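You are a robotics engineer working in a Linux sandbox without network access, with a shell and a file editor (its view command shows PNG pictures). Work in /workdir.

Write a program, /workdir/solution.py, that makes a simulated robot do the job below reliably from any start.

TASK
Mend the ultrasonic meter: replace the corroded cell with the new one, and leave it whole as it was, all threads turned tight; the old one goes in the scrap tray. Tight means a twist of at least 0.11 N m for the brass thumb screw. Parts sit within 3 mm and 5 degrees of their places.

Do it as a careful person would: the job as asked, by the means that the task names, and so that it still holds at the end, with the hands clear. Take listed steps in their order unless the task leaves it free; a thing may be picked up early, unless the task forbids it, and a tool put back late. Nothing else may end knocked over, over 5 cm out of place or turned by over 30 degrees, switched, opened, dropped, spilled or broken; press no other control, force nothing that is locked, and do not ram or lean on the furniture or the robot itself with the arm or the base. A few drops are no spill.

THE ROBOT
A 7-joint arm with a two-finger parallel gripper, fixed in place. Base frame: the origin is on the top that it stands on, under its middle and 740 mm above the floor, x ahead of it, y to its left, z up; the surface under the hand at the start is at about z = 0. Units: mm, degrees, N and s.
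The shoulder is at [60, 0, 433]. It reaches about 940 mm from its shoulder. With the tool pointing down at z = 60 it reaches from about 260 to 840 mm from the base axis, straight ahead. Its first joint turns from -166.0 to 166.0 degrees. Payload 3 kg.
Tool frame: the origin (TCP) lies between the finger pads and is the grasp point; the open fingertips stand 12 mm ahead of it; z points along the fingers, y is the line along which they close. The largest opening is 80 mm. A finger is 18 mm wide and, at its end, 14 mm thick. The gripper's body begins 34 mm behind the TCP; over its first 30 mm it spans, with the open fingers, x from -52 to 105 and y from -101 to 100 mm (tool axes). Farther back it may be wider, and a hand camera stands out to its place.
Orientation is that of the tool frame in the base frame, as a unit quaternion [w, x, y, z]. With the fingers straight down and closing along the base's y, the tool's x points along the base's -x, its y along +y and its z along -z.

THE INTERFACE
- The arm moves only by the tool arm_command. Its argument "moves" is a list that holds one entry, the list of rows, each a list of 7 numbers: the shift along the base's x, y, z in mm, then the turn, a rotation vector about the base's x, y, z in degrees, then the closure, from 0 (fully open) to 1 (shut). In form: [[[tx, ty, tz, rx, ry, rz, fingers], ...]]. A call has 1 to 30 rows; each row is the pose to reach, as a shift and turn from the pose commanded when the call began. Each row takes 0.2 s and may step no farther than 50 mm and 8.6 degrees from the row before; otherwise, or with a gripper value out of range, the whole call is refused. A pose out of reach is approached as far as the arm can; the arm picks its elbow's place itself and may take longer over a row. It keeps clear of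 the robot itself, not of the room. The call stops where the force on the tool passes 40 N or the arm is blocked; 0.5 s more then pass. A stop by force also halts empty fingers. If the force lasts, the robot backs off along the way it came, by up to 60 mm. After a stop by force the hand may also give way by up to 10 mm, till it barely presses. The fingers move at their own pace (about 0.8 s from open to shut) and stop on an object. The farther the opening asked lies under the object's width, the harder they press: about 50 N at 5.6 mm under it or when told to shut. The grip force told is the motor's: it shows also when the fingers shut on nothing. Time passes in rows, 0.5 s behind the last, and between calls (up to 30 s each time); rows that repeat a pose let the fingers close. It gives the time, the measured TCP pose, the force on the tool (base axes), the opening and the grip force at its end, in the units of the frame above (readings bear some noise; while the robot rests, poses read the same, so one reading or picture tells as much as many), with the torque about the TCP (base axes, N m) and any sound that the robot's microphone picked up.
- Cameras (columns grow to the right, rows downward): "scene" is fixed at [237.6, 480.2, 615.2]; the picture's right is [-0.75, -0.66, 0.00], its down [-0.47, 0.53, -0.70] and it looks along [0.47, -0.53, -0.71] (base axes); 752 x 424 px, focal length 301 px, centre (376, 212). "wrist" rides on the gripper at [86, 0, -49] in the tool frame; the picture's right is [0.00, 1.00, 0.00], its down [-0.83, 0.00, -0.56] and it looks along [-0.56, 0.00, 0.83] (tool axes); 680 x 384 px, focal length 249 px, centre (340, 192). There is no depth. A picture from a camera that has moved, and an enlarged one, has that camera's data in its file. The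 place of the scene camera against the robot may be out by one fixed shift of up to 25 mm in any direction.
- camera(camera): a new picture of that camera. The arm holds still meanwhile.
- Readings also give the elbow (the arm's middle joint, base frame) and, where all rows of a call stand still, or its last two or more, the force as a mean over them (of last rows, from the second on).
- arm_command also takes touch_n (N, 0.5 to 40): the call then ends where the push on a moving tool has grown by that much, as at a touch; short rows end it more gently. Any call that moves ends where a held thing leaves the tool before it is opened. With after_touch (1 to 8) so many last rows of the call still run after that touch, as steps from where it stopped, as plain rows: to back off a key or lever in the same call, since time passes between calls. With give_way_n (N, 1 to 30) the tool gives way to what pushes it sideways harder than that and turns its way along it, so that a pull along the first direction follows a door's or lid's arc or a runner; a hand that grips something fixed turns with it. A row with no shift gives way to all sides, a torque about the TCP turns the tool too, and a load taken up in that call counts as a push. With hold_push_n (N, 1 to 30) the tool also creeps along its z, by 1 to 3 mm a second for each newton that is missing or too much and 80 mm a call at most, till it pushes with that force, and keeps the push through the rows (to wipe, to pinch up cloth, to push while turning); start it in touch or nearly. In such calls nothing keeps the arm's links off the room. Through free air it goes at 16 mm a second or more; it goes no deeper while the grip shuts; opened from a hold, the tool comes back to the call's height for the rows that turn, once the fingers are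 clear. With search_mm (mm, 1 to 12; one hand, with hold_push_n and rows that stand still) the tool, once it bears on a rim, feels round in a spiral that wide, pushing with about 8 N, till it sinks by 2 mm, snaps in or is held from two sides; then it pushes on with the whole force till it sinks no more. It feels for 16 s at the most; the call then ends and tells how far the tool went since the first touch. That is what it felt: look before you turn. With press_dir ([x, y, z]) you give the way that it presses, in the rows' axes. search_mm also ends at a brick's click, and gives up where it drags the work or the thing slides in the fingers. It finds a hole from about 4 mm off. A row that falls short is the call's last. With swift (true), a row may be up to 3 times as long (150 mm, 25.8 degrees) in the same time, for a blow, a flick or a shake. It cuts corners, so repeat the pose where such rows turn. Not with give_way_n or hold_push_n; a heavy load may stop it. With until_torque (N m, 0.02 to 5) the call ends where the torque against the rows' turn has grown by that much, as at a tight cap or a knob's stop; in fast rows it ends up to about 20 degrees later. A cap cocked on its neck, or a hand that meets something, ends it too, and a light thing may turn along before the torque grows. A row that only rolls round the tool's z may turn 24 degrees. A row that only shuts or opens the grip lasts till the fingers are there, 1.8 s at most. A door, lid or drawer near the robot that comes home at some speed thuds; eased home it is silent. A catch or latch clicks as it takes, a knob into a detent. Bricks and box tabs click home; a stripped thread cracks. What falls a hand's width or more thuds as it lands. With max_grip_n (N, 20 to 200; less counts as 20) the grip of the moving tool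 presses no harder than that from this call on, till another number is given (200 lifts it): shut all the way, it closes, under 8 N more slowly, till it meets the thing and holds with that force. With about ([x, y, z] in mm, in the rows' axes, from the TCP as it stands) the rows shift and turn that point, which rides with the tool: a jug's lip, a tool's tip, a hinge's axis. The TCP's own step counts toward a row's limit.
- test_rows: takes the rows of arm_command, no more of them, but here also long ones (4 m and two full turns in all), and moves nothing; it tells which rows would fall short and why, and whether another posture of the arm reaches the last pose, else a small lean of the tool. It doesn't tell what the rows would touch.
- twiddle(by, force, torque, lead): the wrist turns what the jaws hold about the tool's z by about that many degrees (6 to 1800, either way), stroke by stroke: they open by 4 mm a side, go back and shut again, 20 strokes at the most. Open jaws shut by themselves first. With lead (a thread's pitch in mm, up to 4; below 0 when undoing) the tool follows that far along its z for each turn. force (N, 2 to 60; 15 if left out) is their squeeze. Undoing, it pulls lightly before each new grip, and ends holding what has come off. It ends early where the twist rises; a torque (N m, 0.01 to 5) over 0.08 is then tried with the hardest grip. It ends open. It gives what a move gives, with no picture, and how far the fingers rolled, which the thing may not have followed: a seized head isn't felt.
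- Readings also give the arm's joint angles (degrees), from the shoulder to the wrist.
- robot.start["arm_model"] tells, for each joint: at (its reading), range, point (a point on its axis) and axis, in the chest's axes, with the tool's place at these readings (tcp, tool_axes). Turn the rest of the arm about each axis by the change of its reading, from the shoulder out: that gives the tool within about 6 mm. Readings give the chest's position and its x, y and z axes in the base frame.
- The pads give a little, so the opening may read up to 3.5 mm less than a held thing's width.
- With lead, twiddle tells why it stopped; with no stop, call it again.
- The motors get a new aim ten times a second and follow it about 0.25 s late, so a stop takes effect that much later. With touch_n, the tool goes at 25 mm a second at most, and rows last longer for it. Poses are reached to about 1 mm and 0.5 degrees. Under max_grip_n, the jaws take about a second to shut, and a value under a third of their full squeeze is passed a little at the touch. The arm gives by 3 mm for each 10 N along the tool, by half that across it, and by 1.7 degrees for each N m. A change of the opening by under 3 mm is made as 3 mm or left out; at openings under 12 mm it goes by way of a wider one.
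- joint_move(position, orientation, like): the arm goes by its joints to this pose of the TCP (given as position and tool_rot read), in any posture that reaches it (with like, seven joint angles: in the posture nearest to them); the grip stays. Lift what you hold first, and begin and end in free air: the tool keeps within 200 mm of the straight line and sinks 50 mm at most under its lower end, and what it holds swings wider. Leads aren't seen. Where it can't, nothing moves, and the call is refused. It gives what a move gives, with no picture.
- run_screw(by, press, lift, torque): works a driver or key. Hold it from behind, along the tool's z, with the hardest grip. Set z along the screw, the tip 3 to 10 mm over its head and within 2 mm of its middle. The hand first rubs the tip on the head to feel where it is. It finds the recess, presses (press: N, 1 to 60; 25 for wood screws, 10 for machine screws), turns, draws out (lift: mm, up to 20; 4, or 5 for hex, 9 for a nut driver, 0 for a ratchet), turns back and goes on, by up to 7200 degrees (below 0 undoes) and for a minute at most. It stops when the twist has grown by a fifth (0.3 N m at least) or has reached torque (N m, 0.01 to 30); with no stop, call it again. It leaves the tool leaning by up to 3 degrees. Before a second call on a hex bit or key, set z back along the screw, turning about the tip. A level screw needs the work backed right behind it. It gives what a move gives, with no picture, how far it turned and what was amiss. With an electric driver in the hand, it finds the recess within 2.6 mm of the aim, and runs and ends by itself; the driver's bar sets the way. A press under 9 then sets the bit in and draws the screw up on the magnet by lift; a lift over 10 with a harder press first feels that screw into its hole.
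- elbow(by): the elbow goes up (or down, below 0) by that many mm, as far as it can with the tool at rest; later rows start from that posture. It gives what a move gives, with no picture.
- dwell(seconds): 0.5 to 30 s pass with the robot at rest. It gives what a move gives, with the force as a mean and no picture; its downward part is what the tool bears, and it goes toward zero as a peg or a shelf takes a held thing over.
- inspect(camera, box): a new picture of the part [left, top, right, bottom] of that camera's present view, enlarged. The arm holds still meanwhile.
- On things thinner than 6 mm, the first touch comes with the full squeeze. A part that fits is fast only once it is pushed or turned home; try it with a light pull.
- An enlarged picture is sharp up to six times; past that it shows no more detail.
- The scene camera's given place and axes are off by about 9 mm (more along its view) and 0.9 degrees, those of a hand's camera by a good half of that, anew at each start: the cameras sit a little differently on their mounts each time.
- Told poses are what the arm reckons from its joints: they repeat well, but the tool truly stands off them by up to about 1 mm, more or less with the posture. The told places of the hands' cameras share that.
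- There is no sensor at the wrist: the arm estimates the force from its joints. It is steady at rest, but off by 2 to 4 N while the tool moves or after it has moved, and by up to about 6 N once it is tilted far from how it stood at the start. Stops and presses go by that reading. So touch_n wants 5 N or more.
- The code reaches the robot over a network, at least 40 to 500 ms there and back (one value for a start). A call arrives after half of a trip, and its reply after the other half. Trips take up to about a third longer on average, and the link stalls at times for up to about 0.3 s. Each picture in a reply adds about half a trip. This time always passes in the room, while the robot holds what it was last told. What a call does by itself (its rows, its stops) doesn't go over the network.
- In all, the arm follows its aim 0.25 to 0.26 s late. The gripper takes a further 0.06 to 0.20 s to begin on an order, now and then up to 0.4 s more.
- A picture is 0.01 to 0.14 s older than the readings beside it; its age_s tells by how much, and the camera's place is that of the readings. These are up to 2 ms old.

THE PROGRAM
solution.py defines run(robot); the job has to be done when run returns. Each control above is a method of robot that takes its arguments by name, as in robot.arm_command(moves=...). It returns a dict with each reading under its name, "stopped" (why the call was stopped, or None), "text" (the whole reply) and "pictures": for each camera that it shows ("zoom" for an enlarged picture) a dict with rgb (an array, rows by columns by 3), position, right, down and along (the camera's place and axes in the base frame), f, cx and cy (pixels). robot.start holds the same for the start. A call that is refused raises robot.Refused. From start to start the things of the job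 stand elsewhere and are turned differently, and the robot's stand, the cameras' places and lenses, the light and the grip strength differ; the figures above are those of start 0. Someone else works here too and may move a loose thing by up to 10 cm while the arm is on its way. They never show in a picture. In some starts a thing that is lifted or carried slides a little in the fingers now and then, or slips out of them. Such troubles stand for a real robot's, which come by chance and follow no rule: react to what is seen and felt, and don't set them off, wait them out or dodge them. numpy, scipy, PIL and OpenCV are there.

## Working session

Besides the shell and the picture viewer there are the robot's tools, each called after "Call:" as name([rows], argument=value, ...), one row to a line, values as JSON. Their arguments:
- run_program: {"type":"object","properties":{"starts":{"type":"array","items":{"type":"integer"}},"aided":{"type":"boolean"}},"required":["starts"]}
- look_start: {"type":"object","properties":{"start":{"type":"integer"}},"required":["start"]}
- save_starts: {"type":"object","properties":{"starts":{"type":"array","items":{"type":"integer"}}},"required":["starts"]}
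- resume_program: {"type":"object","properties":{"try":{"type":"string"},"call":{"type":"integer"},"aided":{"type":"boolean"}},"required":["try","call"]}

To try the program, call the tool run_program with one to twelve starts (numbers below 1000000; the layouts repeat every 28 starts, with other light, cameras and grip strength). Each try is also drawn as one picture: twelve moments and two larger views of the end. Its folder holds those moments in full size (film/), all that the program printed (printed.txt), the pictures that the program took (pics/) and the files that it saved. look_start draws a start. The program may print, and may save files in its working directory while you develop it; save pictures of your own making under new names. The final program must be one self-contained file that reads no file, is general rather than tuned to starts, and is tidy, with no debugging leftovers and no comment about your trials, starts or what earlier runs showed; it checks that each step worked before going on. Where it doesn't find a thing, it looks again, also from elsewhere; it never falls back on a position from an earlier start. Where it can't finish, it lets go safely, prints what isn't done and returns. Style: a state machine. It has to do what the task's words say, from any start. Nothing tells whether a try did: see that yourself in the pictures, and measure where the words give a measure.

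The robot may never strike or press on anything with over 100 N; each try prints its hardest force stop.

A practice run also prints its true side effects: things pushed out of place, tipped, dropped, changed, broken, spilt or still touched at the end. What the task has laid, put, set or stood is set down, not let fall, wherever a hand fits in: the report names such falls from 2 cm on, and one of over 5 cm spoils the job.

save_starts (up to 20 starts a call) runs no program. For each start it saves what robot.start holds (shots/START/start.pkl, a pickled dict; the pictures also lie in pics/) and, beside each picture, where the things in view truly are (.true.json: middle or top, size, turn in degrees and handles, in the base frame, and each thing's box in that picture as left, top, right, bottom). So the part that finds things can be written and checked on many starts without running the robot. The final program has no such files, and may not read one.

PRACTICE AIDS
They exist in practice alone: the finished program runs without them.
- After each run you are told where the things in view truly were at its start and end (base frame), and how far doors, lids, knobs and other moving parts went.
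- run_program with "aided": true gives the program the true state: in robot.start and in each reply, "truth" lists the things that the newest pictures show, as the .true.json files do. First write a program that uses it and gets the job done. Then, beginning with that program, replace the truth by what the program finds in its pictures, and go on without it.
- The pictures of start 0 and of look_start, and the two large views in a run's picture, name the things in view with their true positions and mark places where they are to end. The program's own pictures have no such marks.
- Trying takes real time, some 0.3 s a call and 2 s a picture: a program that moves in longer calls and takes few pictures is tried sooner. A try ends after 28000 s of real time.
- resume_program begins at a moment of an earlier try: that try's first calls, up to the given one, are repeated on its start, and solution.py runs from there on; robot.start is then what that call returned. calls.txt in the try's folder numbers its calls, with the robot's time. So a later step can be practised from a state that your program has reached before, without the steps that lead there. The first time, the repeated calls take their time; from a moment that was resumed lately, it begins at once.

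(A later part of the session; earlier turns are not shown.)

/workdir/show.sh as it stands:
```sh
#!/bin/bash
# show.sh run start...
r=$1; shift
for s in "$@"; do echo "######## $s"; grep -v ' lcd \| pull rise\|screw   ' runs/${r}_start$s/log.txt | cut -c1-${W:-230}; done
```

```bash
cd /workdir && cat src/b_view.py src/c_find.py
```

```text
# ---------------------------------------------------------------- pictures

def told_pose(picture):
    """The camera's pose as the robot tells it: x to the right, y down, z along the view."""
    left, _, right = np.linalg.svd(np.array([picture["right"], picture["down"], picture["along"]], float).T)
    pose = np.eye(4)
    pose[:3, :3], pose[:3, 3] = left @ right, picture["position"]
    return pose


def colour_cast(rgb):
    """The tint of the picture's grey things, as a gain for each channel."""
    pixels = rgb[::4, ::4].reshape(-1, 3).astype(float)
    pixels = pixels[(pixels.min(1) > 35) & (pixels.max(1) < 245)]
    if len(pixels) < 50:
        return np.ones(3)
    return np.median(pixels / pixels.mean(1, keepdims=True), 0)


class View:
    """A picture with its camera. The blockers are (pose, box) pairs that may hide things in it."""

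    def __init__(self, picture, mount_error=np.zeros(6), cast=None, blockers=()):
        self.told = told_pose(picture)
        self.pose = self.told @ motion(*mount_error)
        self.f = picture["f"]
        self.centre = np.array([picture["cx"], picture["cy"]]) - 0.5
        self.rgb = np.asarray(picture["rgb"])
        self.size = np.array(self.rgb.shape[1::-1])
        self.cast = colour_cast(self.rgb) if cast is None else cast
        self.colour = (self.rgb / self.cast).astype(np.float32)
        self.grey = self.colour.mean(2)
        self.blockers = list(blockers)
        self.hue_map = cache(self._hue_map)

    def project(self, points, pose=None):
        pose = self.pose if pose is None else pose
        local = (np.asarray(points, float) - place(pose)) @ pose[:3, :3]
        return self.centre + self.f * local[..., :2] / np.maximum(local[..., 2:], 1.0)

    def ray(self, pixel):
        return unit(self.pose[:3, :3] @ np.append((np.asarray(pixel) - self.centre) / self.f, 1.0))

    def on_plane(self, pixel, z):
        """Where the pixel's ray meets that height, or None."""
        ray = self.ray(pixel)
        return None if ray[2] > -0.1 else place(self.pose) + ray * (z - self.pose[2, 3]) / ray[2]

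    def scale(self, point):
        """Pixels per mm at that point."""
        return self.f / max((point - place(self.pose)) @ self.pose[:3, 2], 1.0)

    def within(self, pixels, border=2.0):
        return ((pixels >= border) & (pixels <= self.size - 1 - border)).all(-1)

    def sees(self, points, blockers=()):
        seen = self.within(self.project(points))
        for pose, box in self.blockers + list(blockers):
            into = inverse(pose)
            seen &= ~hidden_by(box, apply(into, place(self.pose)), apply(into, points))
        return seen

    def unblocked(self, border=0):
        """The pixels that lie more than border pixels from the blockers and the picture's edge."""
        mask = np.ones(self.grey.shape, np.uint8)
        for pose, box in self.blockers:
            outline = cv2.convexHull(self.project(apply(pose, corners_of(box))).astype(np.int32))
            cv2.fillConvexPoly(mask, outline, 0)
        return cv2.erode(mask, np.ones((2 * border + 1,) * 2, np.uint8), borderValue=0) > 0

    @staticmethod
    def sample(image, pixels):
        coordinates = [pixels[..., 1], pixels[..., 0]]
        if image.ndim == 2:
            return ndimage.map_coordinates(image, coordinates, order=1, mode="nearest")
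        return np.stack([View.sample(image[..., i], pixels) for i in range(image.shape[2])], -1)

    def _hue_map(self, name, blur=0.7):
        """How red, green, brown, pale green or brass-coloured each pixel is; grey gives 0 or less."""
        r, g, b = cv2.split(cv2.GaussianBlur(self.colour, (0, 0), blur))
        total = r + g + b + 25.0
        if name == "red":
            return (r - g - np.abs(g - b)) / total
        if name == "green":
            return (g - np.maximum(r, b)) / total
        if name == "brown":
            return 2.1 * (g - b - np.maximum(0.14 * (r - g), 2 * (g - r))) / total
        if name == "pale green":
            return (2 * g - r - b) / total
        return (g - b - 0.8 * np.abs(0.78 * r - g)) / total


def blobs(mask, least_area, close=0):
    """The pixels (column, row) of each patch of a mask, the largest first."""
    mask = mask.astype(np.uint8)
    joined = cv2.morphologyEx(mask, cv2.MORPH_CLOSE, np.ones((close, close), np.uint8)) if close > 1 else mask
    _, labels, stats, _ = cv2.connectedComponentsWithStats(joined)
    found = []
    for label in np.argsort(-stats[1:, cv2.CC_STAT_AREA]) + 1:
        x, y, w, h, area = stats[label]
        if area < least_area:
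            break
        rows, columns = np.nonzero(labels[y:y + h, x:x + w] == label)
        found.append(np.stack([columns + x, rows + y], 1).astype(float))
    return found


def trace(view, points, tangents, reach, dark_line=False):
    """Look across a predicted outline, up to reach mm to each side, for its edge or dark line.

    Gives the pixels found, the normals in the picture, and which points gave a result.
    """
    pixels = view.project(points)
    along = unit(view.project(points + 0.1 * tangents) - pixels + 1e-12)
    normals = along[:, ::-1] * (-1, 1)
    scale = view.scale(points.mean(0))
    half = int(np.clip(reach * scale, 3, 60)) + 2
    offsets = np.arange(-half, half + 0.1, 0.5)
    spread = np.linspace(-1, 1, 5) * np.clip(0.7 * scale, 1.0, 4.0)
    probes = (pixels[:, None, None] + offsets[:, None, None] * normals[:, None, None]
              + spread[:, None] * along[:, None, None])
    if dark_line:
        profile = view.sample(view.grey, probes).mean(2)
        width = 2 * np.clip(0.45 * scale, 1.0, 3.0)
        strength = ndimage.gaussian_filter1d(profile, width, 1, order=2, mode="nearest") * width ** 2
    else:
        profile = view.sample(view.colour, probes).mean(2)
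        slope = ndimage.gaussian_filter1d(profile, 2.2, 1, order=1, mode="nearest")
        strength = np.linalg.norm(slope, axis=2) * 2.2
    peaks = (strength[:, 1:-1] >= strength[:, :-2]) & (strength[:, 1:-1] > strength[:, 2:])
    merit = np.sqrt(np.maximum(strength[:, 1:-1], 0)) * np.exp(-0.7 * (offsets[1:-1] / half) ** 2) * peaks
    best, each = merit.argmax(1) + 1, np.arange(len(points))
    before, at, after = (strength[each, best + i] for i in (-1, 0, 1))
    offset = offsets[best] + 0.25 * (before - after) / np.minimum(before - 2 * at + after, -1e-6)
    found = pixels + np.clip(offset, -half, half)[:, None] * normals
    return found, normals, (merit.max(1) > 0) & (at > 3.0) & view.within(found, 3)


def fit_outline(views, outline, pose, slack, reaches, dark_line=False):
    """Move a pose, by about the six values of slack, until its outline lies on the pictures' edges.

    outline(view, pose) gives the visible points and their tangents in the thing's own frame.
    Returns the pose and the share of the outline that was found where it should be.
    """
    slack, change, share = np.array(slack, float), np.zeros(6), 0.0
    for reach in reaches:
        now, matches, wanted = pose @ motion(*change), [], 0
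        for view in views:
            points, tangents = outline(view, now)
            if len(points) < 4:
                continue
            found, normals, good = trace(view, apply(now, points), tangents @ now[:3, :3].T, reach, dark_line)
            tolerance = max(0.15 * reach * view.scale(place(now)), 0.5)
            matches.append((view, points[good], found[good], normals[good], tolerance))
            wanted += len(points)
        if sum(len(match[1]) for match in matches) < 8:
            return now, 0.0

        def misses(values):
            moved = pose @ motion(*values)
            return np.concatenate([((view.project(apply(moved, points)) - found) * normals).sum(1) / tolerance
                                   for view, points, found, normals, tolerance in matches])

        def cost(values):
            miss = misses(values)
            return np.concatenate([np.sign(miss) * np.sqrt(np.log1p(miss ** 2)), values / slack])

        change = least_squares(cost, change, x_scale=slack, max_nfev=25).x
        share = float((np.abs(misses(change)) < 2.5).sum() / wanted)
    return pose @ motion(*change), share


def fit_near(view, outline, guess, starts, slack, reaches, least_share):
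    """Fit a thing that may have slid and tipped, from starts given as (x, z, pitch). Gives its pose or None."""
    best = (None, least_share)
    for x, z, pitch in sorted(starts, key=lambda start: np.abs(start).sum()):
        fit = fit_outline([view], outline, guess @ motion(x, 0, z, ry=pitch), slack, reaches)
        best = max(best, fit, key=lambda fit: fit[1])
        if best[1] > 0.9:
            break
    return best[0]


def fit_hulls(parts, pose, slack):
    """Move a pose until bodies fill patches of pixels. parts holds (view, body's points, pixels).

    Returns the pose and the typical miss in mm.
    """
    directions = ring(0, 1, 32)[:, 1:]
    slack, terms = np.array(slack, float), []
    for view, points, pixels in parts:
        extent = pixels @ directions.T
        columns, rows = pixels[extent.argmax(0)].astype(int).T
        uncut = view.unblocked(2)[rows, columns]
        terms.append((view, points, directions[uncut], extent.max(0)[uncut] + 0.5, view.scale(place(pose))))

    def misses(values):
        moved = pose @ motion(*values)
        return np.concatenate([((view.project(apply(moved, points)) @ ways.T).max(0) - extent) / scale
                               for view, points, ways, extent, scale in terms])

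    def cost(values):
        miss = misses(values) / 0.7
        return np.concatenate([np.sign(miss) * np.sqrt(2 * np.sqrt(1 + miss ** 2) - 2), values / slack])

    change = least_squares(cost, np.zeros(6), x_scale=slack, max_nfev=40).x
    miss = np.abs(misses(change))
    return pose @ motion(*change), float(np.percentile(miss, 70)) if len(miss) > 8 else np.inf


# ---------------------------------------------------------------- finding the meter

def meter_pattern():
    """Points on and round the shut meter, each with its brightness from 0 to 1."""
    top = DECK_Z + COVER_HEIGHT
    groups = [(grid((-24, -12, 0, 12, 24), (-15, 0, 15), [top]), 1.0),
              (grid((-50, 50), (-17, 17), [top]), 1.0),
              (grid((-46, -30, -14), (34, 48, 62), [LCD_Z + 0.5]), 0.9),
              (grid((6, 21, 36), (42, 53), [LCD_Z + 0.5]), 0.7),
              (grid((-92, 92), (0, 16, 32, 48), [12]), 0.2),
              (grid((-75, 75), (-18, 66), [12]), 0.2),
              (grid((-45, -22, 0, 22, 45), (-24.5, 68.5), [68]), 0.0),
              (grid((-57.5, 57.5), (-12, 10, 32, 54), [68]), 0.0),
              (grid((-125, 125), (-20, 25, 70), [0]), 0.5),
              (grid((-70, 0, 70), (-55, 100), [0]), 0.5)]
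    return np.vstack([points for points, _ in groups]), np.concatenate([np.full(len(p), v) for p, v in groups])


def brass_spots(view, z):
    """The middles of brass patches that could be screw heads at that height, as (pixel, point)."""
    spots = []
    for pixels in blobs(view.hue_map("brass") > 0.075, 3, close=3)[:60]:
        pixel = (pixels.min(0) + pixels.max(0)) / 2
        point = view.on_plane(pixel, z)
        if point is not None and 40 < len(pixels) / view.scale(point) ** 2 < 900:
            spots.append((pixel, point))
    return spots


def find_meter(view):
    """Rough poses of the meter as (score, pose), the likeliest first."""
    points, shades = meter_pattern()
    head_z = DECK_Z + COVER_HEIGHT + 9
    brightness = np.log(cv2.GaussianBlur(view.grey, (0, 0), 0.8) + 12)
    brass = cv2.dilate(view.hue_map("brass"), np.ones((3, 3), np.uint8))
    solids = [METER_BODY, (*COVER_BOX[:4], DECK_Z, DECK_Z + COVER_HEIGHT - 0.5)]
    results = []
    for _, head in brass_spots(view, head_z):
        if not 250 < np.linalg.norm(head[:2] - SHOULDER) < 850:
            continue
        poses = np.array([level(head[0], head[1], 0, yaw) @ motion(x=end * SCREW_X)
                          for yaw in range(0, 360, 3) for end in (-1, 1)])
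        turns, origins = poses[:, :3, :3], poses[:, None, :3, 3]
        eyes = (place(view.pose) - origins) @ turns
        world = points @ turns.transpose(0, 2, 1) + origins
        pixels = view.project(world)
        seen = view.sees(world)
        for box in solids:
            seen &= ~hidden_by(box, eyes, points)
        count = np.maximum(seen.sum(1, keepdims=True), 1)
        values = view.sample(brightness, pixels)
        a = (values - (values * seen).sum(1, keepdims=True) / count) * seen
        b = (shades - (shades * seen).sum(1, keepdims=True) / count) * seen
        match = (a * b).sum(1) / np.sqrt((a * a).sum(1) * (b * b).sum(1) + 1e-6)
        heads = view.project(grid((-SCREW_X, SCREW_X), [0], [head_z]) @ turns.transpose(0, 2, 1) + origins)
        both = np.where(view.within(heads), np.clip(view.sample(brass, heads) / 0.1, 0, 1), 0.3).min(1)
        score = match * np.minimum(count[:, 0] / 40, 1) + 0.3 * both
        results.append((float(score.max()), poses[score.argmax()]))
    return sorted(results, key=lambda result: -result[0])


def lcd_outline(view, pose):
    x0, x1, y0, y1 = LCD
    long_sides = grid(np.linspace(x0 + 4, x1 - 4, 12), (y0, y1), [LCD_Z])
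    short_sides = grid((x0, x1), np.linspace(y0 + 3.5, y1 - 3.5, 8), [LCD_Z])
    points = np.vstack([long_sides, short_sides])
    tangents = np.repeat([[1.0, 0, 0], [0, 1.0, 0]], [len(long_sides), len(short_sides)], 0)
    seen = view.sees(apply(pose, points))
    return points[seen], tangents[seen]


def match_lcd(view, meter, span, yaws):
    """Slide the meter's pose, by up to span mm and the given turns, until its LCD lies on the pale green patch."""
    x0, x1, y0, y1 = LCD
    step, rim = 0.5, 5.0
    xs, ys = np.arange(x0 - rim, x1 + rim, step), np.arange(y0 - rim, y1 + rim, step)
    inside = np.maximum.outer(np.maximum(y0 - ys, ys - y1), np.maximum(x0 - xs, xs - x1)) < 0
    template = cv2.GaussianBlur(inside.astype(np.float32), (0, 0), 1.5)
    tint = np.clip(view.hue_map("pale green", 1.5), 0, 0.06)
    pad = int(span / step)
    wide_x, wide_y = np.meshgrid(*(v[0] + step * np.arange(-pad, len(v) + pad) for v in (xs, ys)))
    plane = np.stack([wide_x, wide_y, np.full(wide_x.shape, LCD_Z)], -1)
    middle = motion((x0 + x1) / 2, (y0 + y1) / 2)
    best = (-1.0, meter)
    for yaw in yaws:
        pose = meter @ middle @ motion(rz=yaw) @ inverse(middle)
        patch = view.sample(tint, view.project(apply(pose, plane)))
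        _, score, _, (column, row) = cv2.minMaxLoc(cv2.matchTemplate(patch, template, cv2.TM_CCOEFF_NORMED))
        if score > best[0]:
            best = (score, pose @ motion((column - pad) * step, (row - pad) * step))
    return best[1]


def calibrate(sightings, meter):
    """Solve for the camera's mount error and the meter's pose from (view, fitted meter pose) pairs.

    Each view may also be off by a little of its own, as the arm's reckoning is.
    """
    traces = []
    for view, pose in sightings:
        points, tangents = lcd_outline(view, pose)
        found, normals, good = trace(view, apply(pose, points), tangents @ pose[:3, :3].T, 0.8, dark_line=True)
        traces.append((view, points[good], found[good], normals[good]))
    arm_slack = np.tile([0.35] * 3 + [0.06] * 3, len(traces))

    def meter_at(values):
        return level(*(place(meter)[:2] + values[6:8]), values[8], yaw_of(meter) + values[9])

    def cost(values):
        mount, pose = motion(*values[:6]), meter_at(values)
        terms = [values[:6] / [5, 5, 7, 0.7, 0.7, 0.7], values[8:9] / 0.3, values[10:] / arm_slack]
        for (view, points, found, normals), own in zip(traces, values[10:].reshape(-1, 6)):
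            pixels = view.project(apply(pose, points), view.told @ motion(*own) @ mount)
            miss = ((pixels - found) * normals).sum(1) / 0.5
            terms.append(np.sign(miss) * np.sqrt(2 * np.sqrt(1 + miss ** 2) - 2))
        return np.concatenate(terms)

    values = least_squares(cost, np.zeros(10 + len(arm_slack)), max_nfev=60).x
    return values[:6], meter_at(values), float(np.abs(values[10:] / arm_slack).max())


# ---------------------------------------------------------------- finding the loose things

def find_leaflet(views, meter):
    """The pose of the middle of the leaflet's foot, with y toward its back, or None."""
    half = LEAFLET_WIDTH / 2
    slope = unit(np.array([0, LEAFLET_LEAN, LEAFLET_HEIGHT]))
    foot = grid(np.linspace(-half + 8, half - 8, 28), [0], [0])
    rise = np.linspace(15, 150, 7)[:, None] * slope
    edge = np.vstack([foot, rise + (half, 0, 0), rise - (half, 0, 0)])
    inward = np.vstack([np.tile(slope * 1.3, (len(foot), 1)), np.repeat([[-1, 0, 0], [1, 0, 0]], len(rise), 0)])
    outward = -inward * (1, 1.7, 0)
    images = [np.log(cv2.GaussianBlur(view.grey, (0, 0), 0.8) + 12) for view in views]
    solids = [(meter, (*METER_BODY[:5], 125))]

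    def scores(guesses):
        poses = np.array([meter @ level(x, y, 0, yaw) for x, y, yaw in guesses])
        inner, outer = ((edge + 4.5 * way) @ poses[:, :3, :3].transpose(0, 2, 1) + poses[:, None, :3, 3]
                        for way in (inward, outward))
        total, count = np.zeros(inner.shape[:2]), np.zeros(inner.shape[:2])
        for view, image in zip(views, images):
            seen = view.sees(inner, solids)
            step = view.sample(image, view.project(inner)) - view.sample(image, view.project(outer))
            total += np.clip(step / 0.25, -0.5, 1) * seen
            count += seen
        return (total / np.maximum(count, 1)).mean(1)

    def best_of(xs, ys, yaws):
        guesses = grid(xs, ys, yaws)
        score = np.concatenate([scores(part) for part in np.array_split(guesses, len(guesses) // 1500 + 1)])
        return guesses[score.argmax()], score.max()

    (x, y, yaw), _ = best_of(range(-240, 241, 120), range(90, 380, 4), np.arange(-24, 24.1, 1.5))
    shifts = np.arange(-160, 161, 4)
    score, x, y, yaw = max((s, *guess) for guess, s in (
        best_of([x + shift], y + shift * np.tan(np.radians(yaw)) + np.arange(-6, 7, 2), yaw + np.arange(-2, 2.1, 0.5))
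        for shift in shifts))
    return meter @ level(x, y, 0, yaw) if score > 0.4 else None


def leaflet_solids():
    """The leaflet's leaning face and what stands behind it, with a margin, in the leaflet's frame."""
    half, slant = LEAFLET_WIDTH / 2 + 8, np.hypot(LEAFLET_LEAN, LEAFLET_HEIGHT)
    face = motion(rx=-np.degrees(np.arctan2(LEAFLET_LEAN, LEAFLET_HEIGHT)))
    return [(face, (-half, half, -5, 20, 0, slant + 8)),
            (np.eye(4), (-half, half, LEAFLET_LEAN * 0.7, LEAFLET_DEPTH + 10, 0, LEAFLET_HEIGHT * 0.7))]


def shows_leaflet(view, pixel, leaflet):
    """Whether that pixel looks at the leaflet's face, where cells and screws are drawn."""
    if leaflet is None:
        return False
    eye, ray = apply(inverse(leaflet), place(view.pose)), view.ray(pixel) @ leaflet[:3, :3]
    normal = np.array([0, -LEAFLET_HEIGHT, LEAFLET_LEAN])
    if ray @ normal >= 0:
        return False
    x, _, z = eye - ray * (eye @ normal) / (ray @ normal)
    return abs(x) < LEAFLET_WIDTH / 2 + 5 and 12 < z < LEAFLET_HEIGHT + 15


def tray_body():
    corners = [(sx * (TRAY_LENGTH / 2 - inset), sy * (TRAY_WIDTH / 2 - inset), z)
               for inset, z in ((14, TRAY_HEIGHT - 1), (20, 1)) for sx in (-1, 1) for sy in (-1, 1)]
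    return np.vstack([ring(0, 14, 16)[:, [1, 2, 0]] + corner for corner in corners])


def find_tray(view):
    """The pose of the red tray, or None."""
    fits = []
    for pixels in blobs((view.hue_map("red") > 0.09) & view.unblocked(), 150, close=5)[:4]:
        rim = [view.on_plane(pixel, TRAY_HEIGHT * 0.7) for pixel in cv2.convexHull(pixels.astype(np.float32))[:, 0]]
        if any(point is None for point in rim):
            continue
        (x, y), sides, angle = cv2.minAreaRect(np.array([point[:2] for point in rim], np.float32))
        if min(sides) > 70 and 110 < max(sides) < 200:
            fits += [fit_hulls([(view, tray_body(), pixels)], level(x, y, 0, angle + turn), (50, 50, .01, .01, .01, 30))
                     for turn in (0, 90)]
    pose, miss = min(fits, key=lambda fit: fit[1], default=(None, np.inf))
    return pose if miss < 6 else None


def cell_outline(view, pose):
    """The cell's two long sides, the rims of its ends and the edge of its red band, as far as they show."""
    eye = apply(inverse(pose), place(view.pose))
    toward, spread = np.arctan2(eye[2], eye[1]), np.arccos(min(CELL_RADIUS / np.hypot(*eye[1:]), 1.0))
    points, tangents = [], []
    for angle, x in itertools.product((toward - spread, toward + spread), np.linspace(-22, 21, 14)):
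        points.append((x, CELL_RADIUS * np.cos(angle), CELL_RADIUS * np.sin(angle)))
        tangents.append((1.0, 0.0, 0.0))
    for x, radius, far_side in ((CELL_BACK, CELL_RIM_RADIUS, eye[0] < CELL_BACK), (CELL_BAND, CELL_RADIUS, False),
                                (CELL_FRONT, CELL_RIM_RADIUS, eye[0] > CELL_FRONT)):
        for angle in toward + np.pi * far_side + np.linspace(-1.1, 1.1, 11):
            points.append((x, radius * np.cos(angle), radius * np.sin(angle)))
            tangents.append((0.0, -np.sin(angle), np.cos(angle)))
    seen = view.sees(apply(pose, points))
    return np.array(points)[seen], np.array(tangents)[seen]


def sleeve_patches(view, name):
    """The patches that have the hue of that cell's sleeve."""
    scale = view.f / max(view.pose[2, 3], 100.0)
    sleeve = (view.hue_map(SLEEVE_HUES[name]) > 0.06) & view.unblocked()
    return blobs(sleeve, max(100 * scale ** 2, 10), close=int(np.clip(4 * scale, 3, 25)))[:8]


def fit_sleeve(view, pixels, guess, slack):
    """Move a cell's pose until the part of its sleeve that faces the camera fills the patch."""
    eye, band = apply(inverse(guess), place(view.pose)), ring(CELL_BAND, CELL_RADIUS)
    sleeve = np.vstack([ring(CELL_BACK, CELL_RADIUS), band[band[:, 1:] @ eye[1:] > 0]])
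    return fit_hulls([(view, sleeve, pixels)], guess, slack)


def hue_on_cell(view, hue, pose, xs):
    """How strongly a cell at that pose shows a hue, at those places along its axis."""
    _, y, z = apply(inverse(pose), place(view.pose))
    x, angle = grid(xs, np.arctan2(z, y) + np.linspace(-0.7, 0.7, 5)).T
    points = apply(pose, np.stack([x, CELL_RADIUS * np.cos(angle), CELL_RADIUS * np.sin(angle)], 1))
    return float(np.percentile(view.sample(view.hue_map(hue), view.project(points)), 70))


def resting_places(view, pixel, meter):
    """Where a cell seen at that pixel may lie: on the meter's top, and on its plate or else the table."""
    def above(box, z):
        point = view.on_plane(pixel, z)
        x, y, _ = apply(inverse(meter), point)
        return [point] if box[0] < x < box[1] and box[2] < y < box[3] else []

    on_table = view.on_plane(pixel, CELL_RADIUS + 2)
    if on_table is None:
        return []
    return above(METER_BODY, CELL_SEAT_Z) + (above(METER_PLATE, METER_PLATE[5] + CELL_RADIUS) or [on_table])


def cell_guesses(view, name, meter, leaflet):
    """Rough poses for that cell: in the holder, and wherever a patch has the hue and shape of its sleeve."""
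    guesses = [meter @ motion(z=CELL_SEAT_Z, rz=turn) for turn in (0, 180)]
    for pixels in sleeve_patches(view, name):
        middle = (pixels.min(0) + pixels.max(0)) / 2
        for point in [] if shows_leaflet(view, middle, leaflet) else resting_places(view, middle, meter):
            if np.linalg.norm(point - place(meter)) < 520 and 120 < len(pixels) / view.scale(point) ** 2 < 1500:
                fits = [fit_sleeve(view, pixels, level(*point, yaw) @ motion(x=4), (20, 20, 0.3, .01, 0.3, 40))
                        for yaw in range(0, 360, 60)]
                guesses += [pose for pose, miss in sorted(fits, key=lambda fit: fit[1])[:4] if miss < 4]
    return guesses


def find_cell(view, name, meter, leaflet):
    """The pose of a lying cell, with x toward its red end, or None."""
    fits = []
    for guess in cell_guesses(view, name, meter, leaflet):
        if view.sees(place(guess)):
            pose, share = fit_outline([view], cell_outline, guess, (4, 4, 1, .01, 2, 8), (3, 1.5, 1))
            red, sleeve = hue_on_cell(view, "red", pose, BAND_XS), hue_on_cell(view, SLEEVE_HUES[name], pose, SLEEVE_XS)
            if share > 0.55 and red > 0.1 and sleeve > 0.05:
                fits.append((share + red, pose))
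    return max(fits, key=lambda fit: fit[0], default=(0, None))[1]


def fit_held_cell(view, guess):
    """The pose of the cell in the fingers, or None."""
    starts = grid((0, -4, 4, -8, 8), (0, -4, 4, -8), (0, -7, 7))
    return fit_near(view, cell_outline, guess, starts, (10, 0.7, 5, .01, 12, 0.7), (2.5, 1, 0.6), 0.65)


def cover_outline(view, pose):
    """The edges of the cover that face the camera and aren't hidden by the screws' heads."""
    eye = apply(inverse(pose), place(view.pose))
    limits = np.reshape(COVER_BOX, (3, 2))
    faces = np.stack([eye < limits[:, 0] - 3, eye > limits[:, 1] + 3], 1)
    points, tangents = [], []
    for axis, a, b in ((0, 1, 2), (1, 0, 2), (2, 0, 1)):
        for i, j in itertools.product((0, 1), repeat=2):
            if faces[a, i] or faces[b, j]:
                edge = np.zeros(((16, 12, 6)[axis], 3))
                edge[:, axis] = np.linspace(limits[axis, 0] + 3, limits[axis, 1] - 3, len(edge))
                edge[:, a], edge[:, b] = limits[a, i], limits[b, j]
                points.append(edge)
                tangents.append(np.tile(np.eye(3)[axis], (len(edge), 1)))
    points, tangents = np.vstack(points), np.vstack(tangents)
    seen = view.sees(apply(pose, points), [(pose, box) for box in HEAD_BOXES])
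    return points[seen], tangents[seen]


def fit_cover(view, guess, slack):
    """The pose of the cover near a guess, or None."""
    starts = grid((0, -7, 7), (0, -6, 6), (0, -9, 9))
    return fit_near(view, cover_outline, guess, starts, slack, (5, 2.5, 1, 0.6), 0.55)


def find_cover(view, last):
    """The pose of the cover, found by its two screw heads and turned about as it last was, or None."""
    head_z = COVER_HEIGHT + 11
    eye, fits = place(view.pose), []
    spots = [view.on_plane((pixels.min(0) + pixels.max(0)) / 2, 0)
             for pixels in blobs(view.hue_map("brass") > 0.075, 12, close=3)[:8]]
    for a, b in itertools.combinations([spot for spot in spots if spot is not None], 2):
        middle = eye + ((a + b) / 2 - eye) * 2 * SCREW_X / max(np.linalg.norm(a - b), 1.0)
        if not -20 < middle[2] - head_z < 125:
            continue
        yaw, pixel = yaw_of(last) + wrap(2 * (heading(b - a) - yaw_of(last))) / 2, view.project(middle)
        flat = [(level(*view.on_plane(pixel, z + head_z)[:2], z, yaw), (6, 6, 0.2, 0.2, 0.2, 5), 0.05)
                for z in (0, DECK_Z, LCD_Z) if abs(middle[2] - head_z - z) < 20]
        tipped = [(level(*middle, yaw) @ motion(rx=roll) @ motion(z=-head_z), (6, 6, 6, 6, 5, 5), 0)
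                  for roll in (0, -18, 18)]
        for guess, slack, favour in flat + tipped:
            pose, share = fit_outline([view], cover_outline, guess, slack, (6, 3, 1.5, 1))
            heads = apply(pose, (0, 0, head_z))
            if np.linalg.norm(view.project(heads) - pixel) < 7 * view.scale(heads) and abs(heads - middle)[2] < 20:
                fits.append((pose, share + favour))
    pose, share = max(fits, key=lambda fit: fit[1], default=(None, 0))
    return pose if share > 0.55 else None
```

```bash
cd /workdir && for s in 28 30 33 38 41 55; do echo "#### $s"; cat runs/038_start$s/printed.txt | cut -c1-900; done; cat t8.py
```

```text
#### 28
Stopped: the step fetch_cell failed again and again. Not done: the old cell is not in the scrap tray; the new cell is not in the meter; the cover is not on the meter; the thumb screws are not tight.
L S u u fC pC pull bin [drop old cell] !Dropped(old cell) BACK fc fc fc fc fc fc fc fc fc fc fc fc fc fc fc fc fc fc fc fc fc fc fc fc
#### 30
Stopped: the step back_off failed again and again. Not done: the old cell is not in the scrap tray; the new cell is not in the meter; the cover is not on the meter; the thumb screws are not tight.
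L S u u fC pC pull bin [drop old cell] !Dropped(old cell) BACK fc !Blocked(the fingers find no room at the old cell) BACK fc !Blocked(the fingers find no room at the old cell) BACK fc !Blocked(the fingers find no room at the old cell) BACK fc !Blocked(the fingers find no room at the old cell) BACK fc !Blocked(the fingers find no room at the old cell) BACK fc !Blocked(the fingers find no room at the old cell) BACK fc !Blocked(the fingers find no room at the old cell) BACK fc !Blocked(the fingers find no room at the old cell) BACK fc !Blocked(the fingers find no room at the old cell) BACK fc !Blocked(the fingers find no room at the old cell) BACK fc !Blocked(the fingers find no room at the old cell) BACK fc !Blocked(the fingers find no room at the old cell) BACK fc !Blocked(the fingers find no room at the old cell) BACK fc !Blocked(the fingers find no room at the old cell) BACK fc !Blocked
#### 33
Stopped: the scrap tray was not found. Not done: the old cell is not in the scrap tray; the new cell is not in the meter; the cover is not on the meter; the thumb screws are not tight.
L S u u fC pC pull bin [drop old cell] !Dropped(old cell) BACK fc bin bin !Unfinished(the scrap tray was not found) BACK lay_cell_down
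#### 38
L S u u fC pC pull bin [drop old cell] !Dropped(old cell) BACK fc bin ct fc ins [drop new cell] !Dropped(new cell) BACK fc fc fc fc fc fc fc fc fc fc fc fc fc fc fc fc fc fc fc ins cc fC sC s W
#### 41
Stopped: the step back_off failed again and again. Not done: the old cell is not in the scrap tray; the new cell is not in the meter; the cover is not on the meter; the thumb screws are not tight.
L S u u fC pC pull bin [drop old cell] !Dropped(old cell) BACK fc !Blocked(the fingers find no room at the old cell) BACK fc !Blocked(the fingers find no room at the old cell) BACK fc !Blocked(the fingers find no room at the old cell) BACK fc !Blocked(the fingers find no room at the old cell) BACK fc !Blocked(the fingers find no room at the old cell) BACK fc !Blocked(the fingers find no room at the old cell) BACK fc !Blocked(the fingers find no room at the old cell) BACK fc !Blocked(the fingers find no room at the old cell) BACK fc !Blocked(the fingers find no room at the old cell) BACK fc !Blocked(the fingers find no room at the old cell) BACK fc !Blocked(the fingers find no room at the old cell) BACK fc !Blocked(the fingers find no room at the old cell) BACK fc !Blocked(the fingers find no room at the old cell) BACK fc !Blocked(the fingers find no room at the old cell) BACK fc !Blocked
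#### 55
Stopped: the step fetch_cell failed again and again. Not done: the old cell is not in the scrap tray; the new cell is not in the meter; the cover is not on the meter; the thumb screws are not tight.
L S u u fC pC pull bin [drop old cell] !Dropped(old cell) BACK fc fc fc fc fc fc fc fc fc fc fc fc fc fc fc fc fc fc fc fc fc fc fc fc
from t2 import *
# t8.py run start states... : contact sheet of the pictures of those states
r=load_run('runs/%s_start%s'%(sys.argv[1],sys.argv[2])); ims=[]
for x in r['rec']:
    if x['state'] in sys.argv[4:]: ims.append(label(cv2.imread(x['file']),x['state']+' '+x['file'].split('/')[-1]))
a,b=map(int,sys.argv[3].split(':')); sheet([cv2.resize(i,None,fx=.75,fy=.75,interpolation=cv2.INTER_AREA) for i in ims[a:b]],3,'pics/t.png'); print(len(ims))
```

```bash
cd /workdir && W=210 ./show.sh 038 28 | sed -n '12,60p'; W=210 ./show.sh 038 55 | sed -n '12,80p'
```

```text
 208.1 == park_cover (call 85)
 208.1 held cover=(539.8 190.6 107.8 y179.9 p-0.1 r0.2) guess=(539.9 191.3 107.8 y-180.0 p-0.1 r0.3)   TRUE ery cover [540.0, 191.0, 122.0] y180.0 t0
 213.4 held cover=(539.6 134.3 107.9 y179.9 p-0.1 r0.3) guess=(539.8 134.3 108.1 y179.9 p-0.1 r0.2)   TRUE ery cover [539.0, 135.0, 122.0] y180.0 t0
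 216.6 held cover=(539.8 134.1 93.5 y179.9 p0.1 r-0.2) guess=(540.1 134.0 93.1 y179.9 p0.0 r-0.2)   TRUE ery cover [540.0, 135.0, 107.0] y180.0 t0
 222.3 seen cover=(540.6 133.8 84.1 y-179.7 p-0.1 r0.3)   TRUE ery cover [540.0, 135.0, 98.0] y-180.0 t0
 222.3 == pull_old_cell (call 97)
 232.9 == bin_old_cell (call 102)
     DROP old cell [641.9, 138.1, 162.4]
       !! Dropped ('old cell',) at ['bin_old_cell:1467', 'travel:1080', 'move:894', 'follow:886', 'rows:876']
 236.7 == back_off (call 104)
 239.5 == fetch_cell (call 106)
 241.0 rough cell=(870.9 384.1 10.5 y-153.9 p5.8 r0.1) cost=None   TRUE oded cell [873.0, 386.0, 9.0] y-157.0 t8
 247.7 == fetch_cell (call 111)
 249.5 rough cell=(871.3 384.3 9.9 y-159.4 p3.8 r0.3) cost=None   TRUE oded cell [873.0, 386.0, 9.0] y-157.0 t8
 252.7 == fetch_cell (call 115)
 254.3 rough cell=(871.4 384.5 9.8 y-159.5 p3.9 r-0.1) cost=None   TRUE oded cell [873.0, 386.0, 9.0] y-157.0 t8
 257.0 == fetch_cell (call 119)
 258.6 rough cell=(871.3 384.2 9.9 y-159.2 p4.1 r0.4) cost=None   TRUE oded cell [873.0, 386.0, 9.0] y-157.0 t8
 261.3 == fetch_cell (call 123)
 262.9 rough cell=(871.7 384.6 9.9 y-158.9 p4.1 r0.3) cost=None   TRUE oded cell [873.0, 386.0, 9.0] y-157.0 t8
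 265.6 == fetch_cell (call 127)
 267.3 rough cell=(871.1 384.7 10.0 y-159.8 p4.1 r0.3) cost=None   TRUE oded cell [873.0, 386.0, 9.0] y-157.0 t8
 270.5 == fetch_cell (call 131)
 272.1 rough cell=(871.7 384.5 9.6 y-158.9 p4.2 r-0.2) cost=None   TRUE oded cell [873.0, 386.0, 9.0] y-157.0 t8
 274.6 == fetch_cell (call 135)
 276.2 rough cell=(871.7 384.5 9.9 y-159.6 p4.1 r-0.1) cost=None   TRUE oded cell [873.0, 386.0, 9.0] y-157.0 t8
 279.0 == fetch_cell (call 139)
 280.6 rough cell=(871.0 384.6 9.8 y-159.1 p4.3 r0.4) cost=None   TRUE oded cell [873.0, 386.0, 9.0] y-157.0 t8
 283.7 == fetch_cell (call 143)
 285.4 rough cell=(871.5 384.8 10.0 y-159.4 p3.8 r0.3) cost=None   TRUE oded cell [873.0, 386.0, 9.0] y-157.0 t8
 288.0 == fetch_cell (call 147)
 289.6 rough cell=(871.3 384.4 9.7 y-159.5 p3.8 r-0.2) cost=None   TRUE oded cell [873.0, 386.0, 9.0] y-157.0 t8
 292.3 == fetch_cell (call 151)
 294.0 rough cell=(871.6 384.4 9.7 y-159.1 p3.8 r-0.1) cost=None   TRUE oded cell [873.0, 386.0, 9.0] y-157.0 t8
 296.4 == fetch_cell (call 155)
 298.1 rough cell=(871.6 384.5 9.8 y-159.4 p3.8 r-0.4) cost=None   TRUE oded cell [873.0, 386.0, 9.0] y-157.0 t8
 300.9 == fetch_cell (call 159)
 302.5 rough cell=(871.2 384.3 9.9 y-159.3 p4.3 r0.3) cost=None   TRUE oded cell [873.0, 386.0, 9.0] y-157.0 t8
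 305.3 == fetch_cell (call 163)
 306.9 rough cell=(871.7 384.5 9.8 y-159.4 p3.9 r-0.2) cost=None   TRUE oded cell [873.0, 386.0, 9.0] y-157.0 t8
 309.9 == fetch_cell (call 167)
 311.6 rough cell=(871.6 384.4 9.9 y-159.0 p3.5 r0.3) cost=None   TRUE oded cell [873.0, 386.0, 9.0] y-157.0 t8
 314.5 == fetch_cell (call 171)
 316.1 rough cell=(872.0 384.8 9.8 y-158.9 p4.3 r0.3) cost=None   TRUE oded cell [873.0, 386.0, 9.0] y-157.0 t8
 318.8 == fetch_cell (call 175)
 320.4 rough cell=(871.0 384.6 9.9 y-159.1 p4.1 r0.3) cost=None   TRUE oded cell [873.0, 386.0, 9.0] y-157.0 t8
 323.3 == fetch_cell (call 179)
 324.9 rough cell=(871.2 384.2 9.9 y-159.2 p3.8 r-0.2) cost=None   TRUE oded cell [873.0, 386.0, 9.0] y-157.0 t8
 327.9 == fetch_cell (call 183)
 205.3 == park_cover (call 85)
 205.3 held cover=(540.4 242.6 106.6 y-180.0 p0.2 r-0.1) guess=(540.9 242.2 107.7 y179.9 p0.3 r0.0)   TRUE ery cover [540.0, 242.0, 121.0] y-180.0 t0
 210.5 held cover=(540.2 185.5 108.7 y-179.9 p-0.4 r0.1) guess=(540.3 185.3 108.2 y-180.0 p-0.3 r-0.0)   TRUE ery cover [540.0, 185.0, 123.0] y-180.0 t1
 213.5 held cover=(540.6 185.8 93.1 y-180.0 p0.1 r-0.0) guess=(540.3 185.8 93.3 y-179.9 p0.2 r-0.1)   TRUE ery cover [540.0, 185.0, 107.0] y-180.0 t0
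 219.1 seen cover=(540.5 185.1 83.9 y-180.0 p-0.1 r0.1)   TRUE ery cover [540.0, 185.0, 98.0] y-180.0 t0
 219.1 == pull_old_cell (call 97)
 227.9 == bin_old_cell (call 102)
     DROP old cell [607.5, 199.5, 162.5]
       !! Dropped ('old cell',) at ['bin_old_cell:1467', 'travel:1080', 'move:894', 'follow:886', 'rows:876']
 231.2 == back_off (call 104)
 233.9 == fetch_cell (call 106)
 235.3 rough cell=(576.7 214.4 92.2 y162.4 p-1.3 r-0.0) cost=22.00   TRUE oded cell [576.0, 213.0, 93.0] y163.0 t27
 241.6 == fetch_cell (call 111)
 257.8 rough cell=(576.6 213.9 93.2 y162.7 p0.1 r0.0) cost=19.00   TRUE oded cell [576.0, 213.0, 93.0] y163.0 t27
 262.8 == fetch_cell (call 121)
 279.5 rough cell=(576.5 213.9 93.2 y162.8 p-0.1 r0.0) cost=19.00   TRUE oded cell [576.0, 213.0, 93.0] y163.0 t27
 285.4 == fetch_cell (call 131)
 302.5 rough cell=(576.4 214.0 93.3 y162.7 p-0.1 r-0.0) cost=19.00   TRUE oded cell [576.0, 213.0, 93.0] y163.0 t27
 308.1 == fetch_cell (call 141)
 325.3 rough cell=(576.7 214.0 93.2 y162.7 p0.0 r0.0) cost=19.00   TRUE oded cell [576.0, 213.0, 93.0] y163.0 t27
 331.2 == fetch_cell (call 151)
 348.3 rough cell=(576.8 213.7 93.2 y162.7 p-0.1 r0.0) cost=19.00   TRUE oded cell [576.0, 213.0, 93.0] y163.0 t27
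 353.8 == fetch_cell (call 161)
 370.3 rough cell=(576.7 213.9 93.4 y162.7 p-0.1 r0.0) cost=19.00   TRUE oded cell [576.0, 213.0, 93.0] y163.0 t27
 375.7 == fetch_cell (call 171)
 392.1 rough cell=(576.4 213.8 93.3 y162.6 p0.2 r0.0) cost=19.00   TRUE oded cell [576.0, 213.0, 93.0] y163.0 t27
 398.1 == fetch_cell (call 181)
 414.7 rough cell=(576.6 213.9 93.4 y162.6 p0.2 r0.0) cost=19.00   TRUE oded cell [576.0, 213.0, 93.0] y163.0 t27
 420.1 == fetch_cell (call 191)
 436.9 rough cell=(576.3 214.1 93.2 y162.7 p-0.1 r0.0) cost=19.00   TRUE oded cell [576.0, 213.0, 93.0] y163.0 t27
 443.0 == fetch_cell (call 201)
 459.8 rough cell=(576.6 213.9 93.3 y162.7 p0.1 r0.0) cost=19.00   TRUE oded cell [576.0, 213.0, 93.0] y163.0 t27
 465.4 == fetch_cell (call 211)
 482.3 rough cell=(576.6 214.1 93.3 y162.5 p0.2 r0.0) cost=19.00   TRUE oded cell [576.0, 213.0, 93.0] y163.0 t27
 487.8 == fetch_cell (call 221)
 504.5 rough cell=(576.4 213.9 93.3 y162.6 p0.2 r-0.0) cost=19.00   TRUE oded cell [576.0, 213.0, 93.0] y163.0 t27
 509.4 == fetch_cell (call 231)
 525.9 rough cell=(576.4 213.8 93.3 y162.6 p0.1 r0.0) cost=19.00   TRUE oded cell [576.0, 213.0, 93.0] y163.0 t27
 531.5 == fetch_cell (call 241)
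 547.8 rough cell=(576.8 213.9 93.2 y162.8 p0.1 r-0.0) cost=19.00   TRUE oded cell [576.0, 213.0, 93.0] y163.0 t27
 553.2 == fetch_cell (call 251)
 570.2 rough cell=(576.5 213.8 93.2 y162.6 p0.3 r0.0) cost=19.00   TRUE oded cell [576.0, 213.0, 93.0] y163.0 t27
 575.9 == fetch_cell (call 261)
 592.4 rough cell=(576.6 213.8 93.3 y162.6 p0.1 r0.0) cost=19.00   TRUE oded cell [576.0, 213.0, 93.0] y163.0 t27
 598.1 == fetch_cell (call 271)
 614.6 rough cell=(576.5 213.9 93.4 y162.7 p0.1 r0.0) cost=19.00   TRUE oded cell [576.0, 213.0, 93.0] y163.0 t27
 620.4 == fetch_cell (call 281)
 636.7 rough cell=(576.5 213.9 93.3 y162.8 p-0.1 r-0.0) cost=19.00   TRUE oded cell [576.0, 213.0, 93.0] y163.0 t27
 641.9 == fetch_cell (call 291)
 658.7 rough cell=(576.7 213.6 93.5 y162.7 p0.1 r0.0) cost=19.00   TRUE oded cell [576.0, 213.0, 93.0] y163.0 t27
 664.1 == fetch_cell (call 301)
 680.5 rough cell=(576.8 213.8 93.5 y162.8 p0.1 r0.0) cost=19.00   TRUE oded cell [576.0, 213.0, 93.0] y163.0 t27
 685.7 == fetch_cell (call 311)
 702.2 rough cell=(576.6 213.6 93.2 y162.7 p0.0 r-0.0) cost=19.00   TRUE oded cell [576.0, 213.0, 93.0] y163.0 t27
 707.5 == fetch_cell (call 321)
 723.8 rough cell=(576.8 213.8 93.2 y162.6 p0.0 r0.0) cost=19.00   TRUE oded cell [576.0, 213.0, 93.0] y163.0 t27
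 729.4 == fetch_cell (call 331)
 746.3 rough cell=(576.5 214.0 93.3 y162.7 p0.1 r0.0) cost=19.00   TRUE oded cell [576.0, 213.0, 93.0] y163.0 t27
 754.2 end meter=(540.3 242.5 -0.0 y180.0 p0.0 r0.0)   TRUE ery cover [545.0, 133.0, 26.0] y-167.0 t128
```

```bash
cd /workdir && python3 t8.py 038 55 0:9 fetch_cell; ls runs/038_start55 runs/038_start55/film | head -40
```

```text
117
runs/038_start55:
calls.txt
film
film.png
log.txt
pics
printed.txt
rec.pkl
solution.py

runs/038_start55/film:
00_0s.png
01_28s.png
02_69s.png
03_96s.png
04_127s.png
05_166s.png
06_239s.png
07_303s.png
08_376s.png
09_468s.png
10_649s.png
11_754s.png
```

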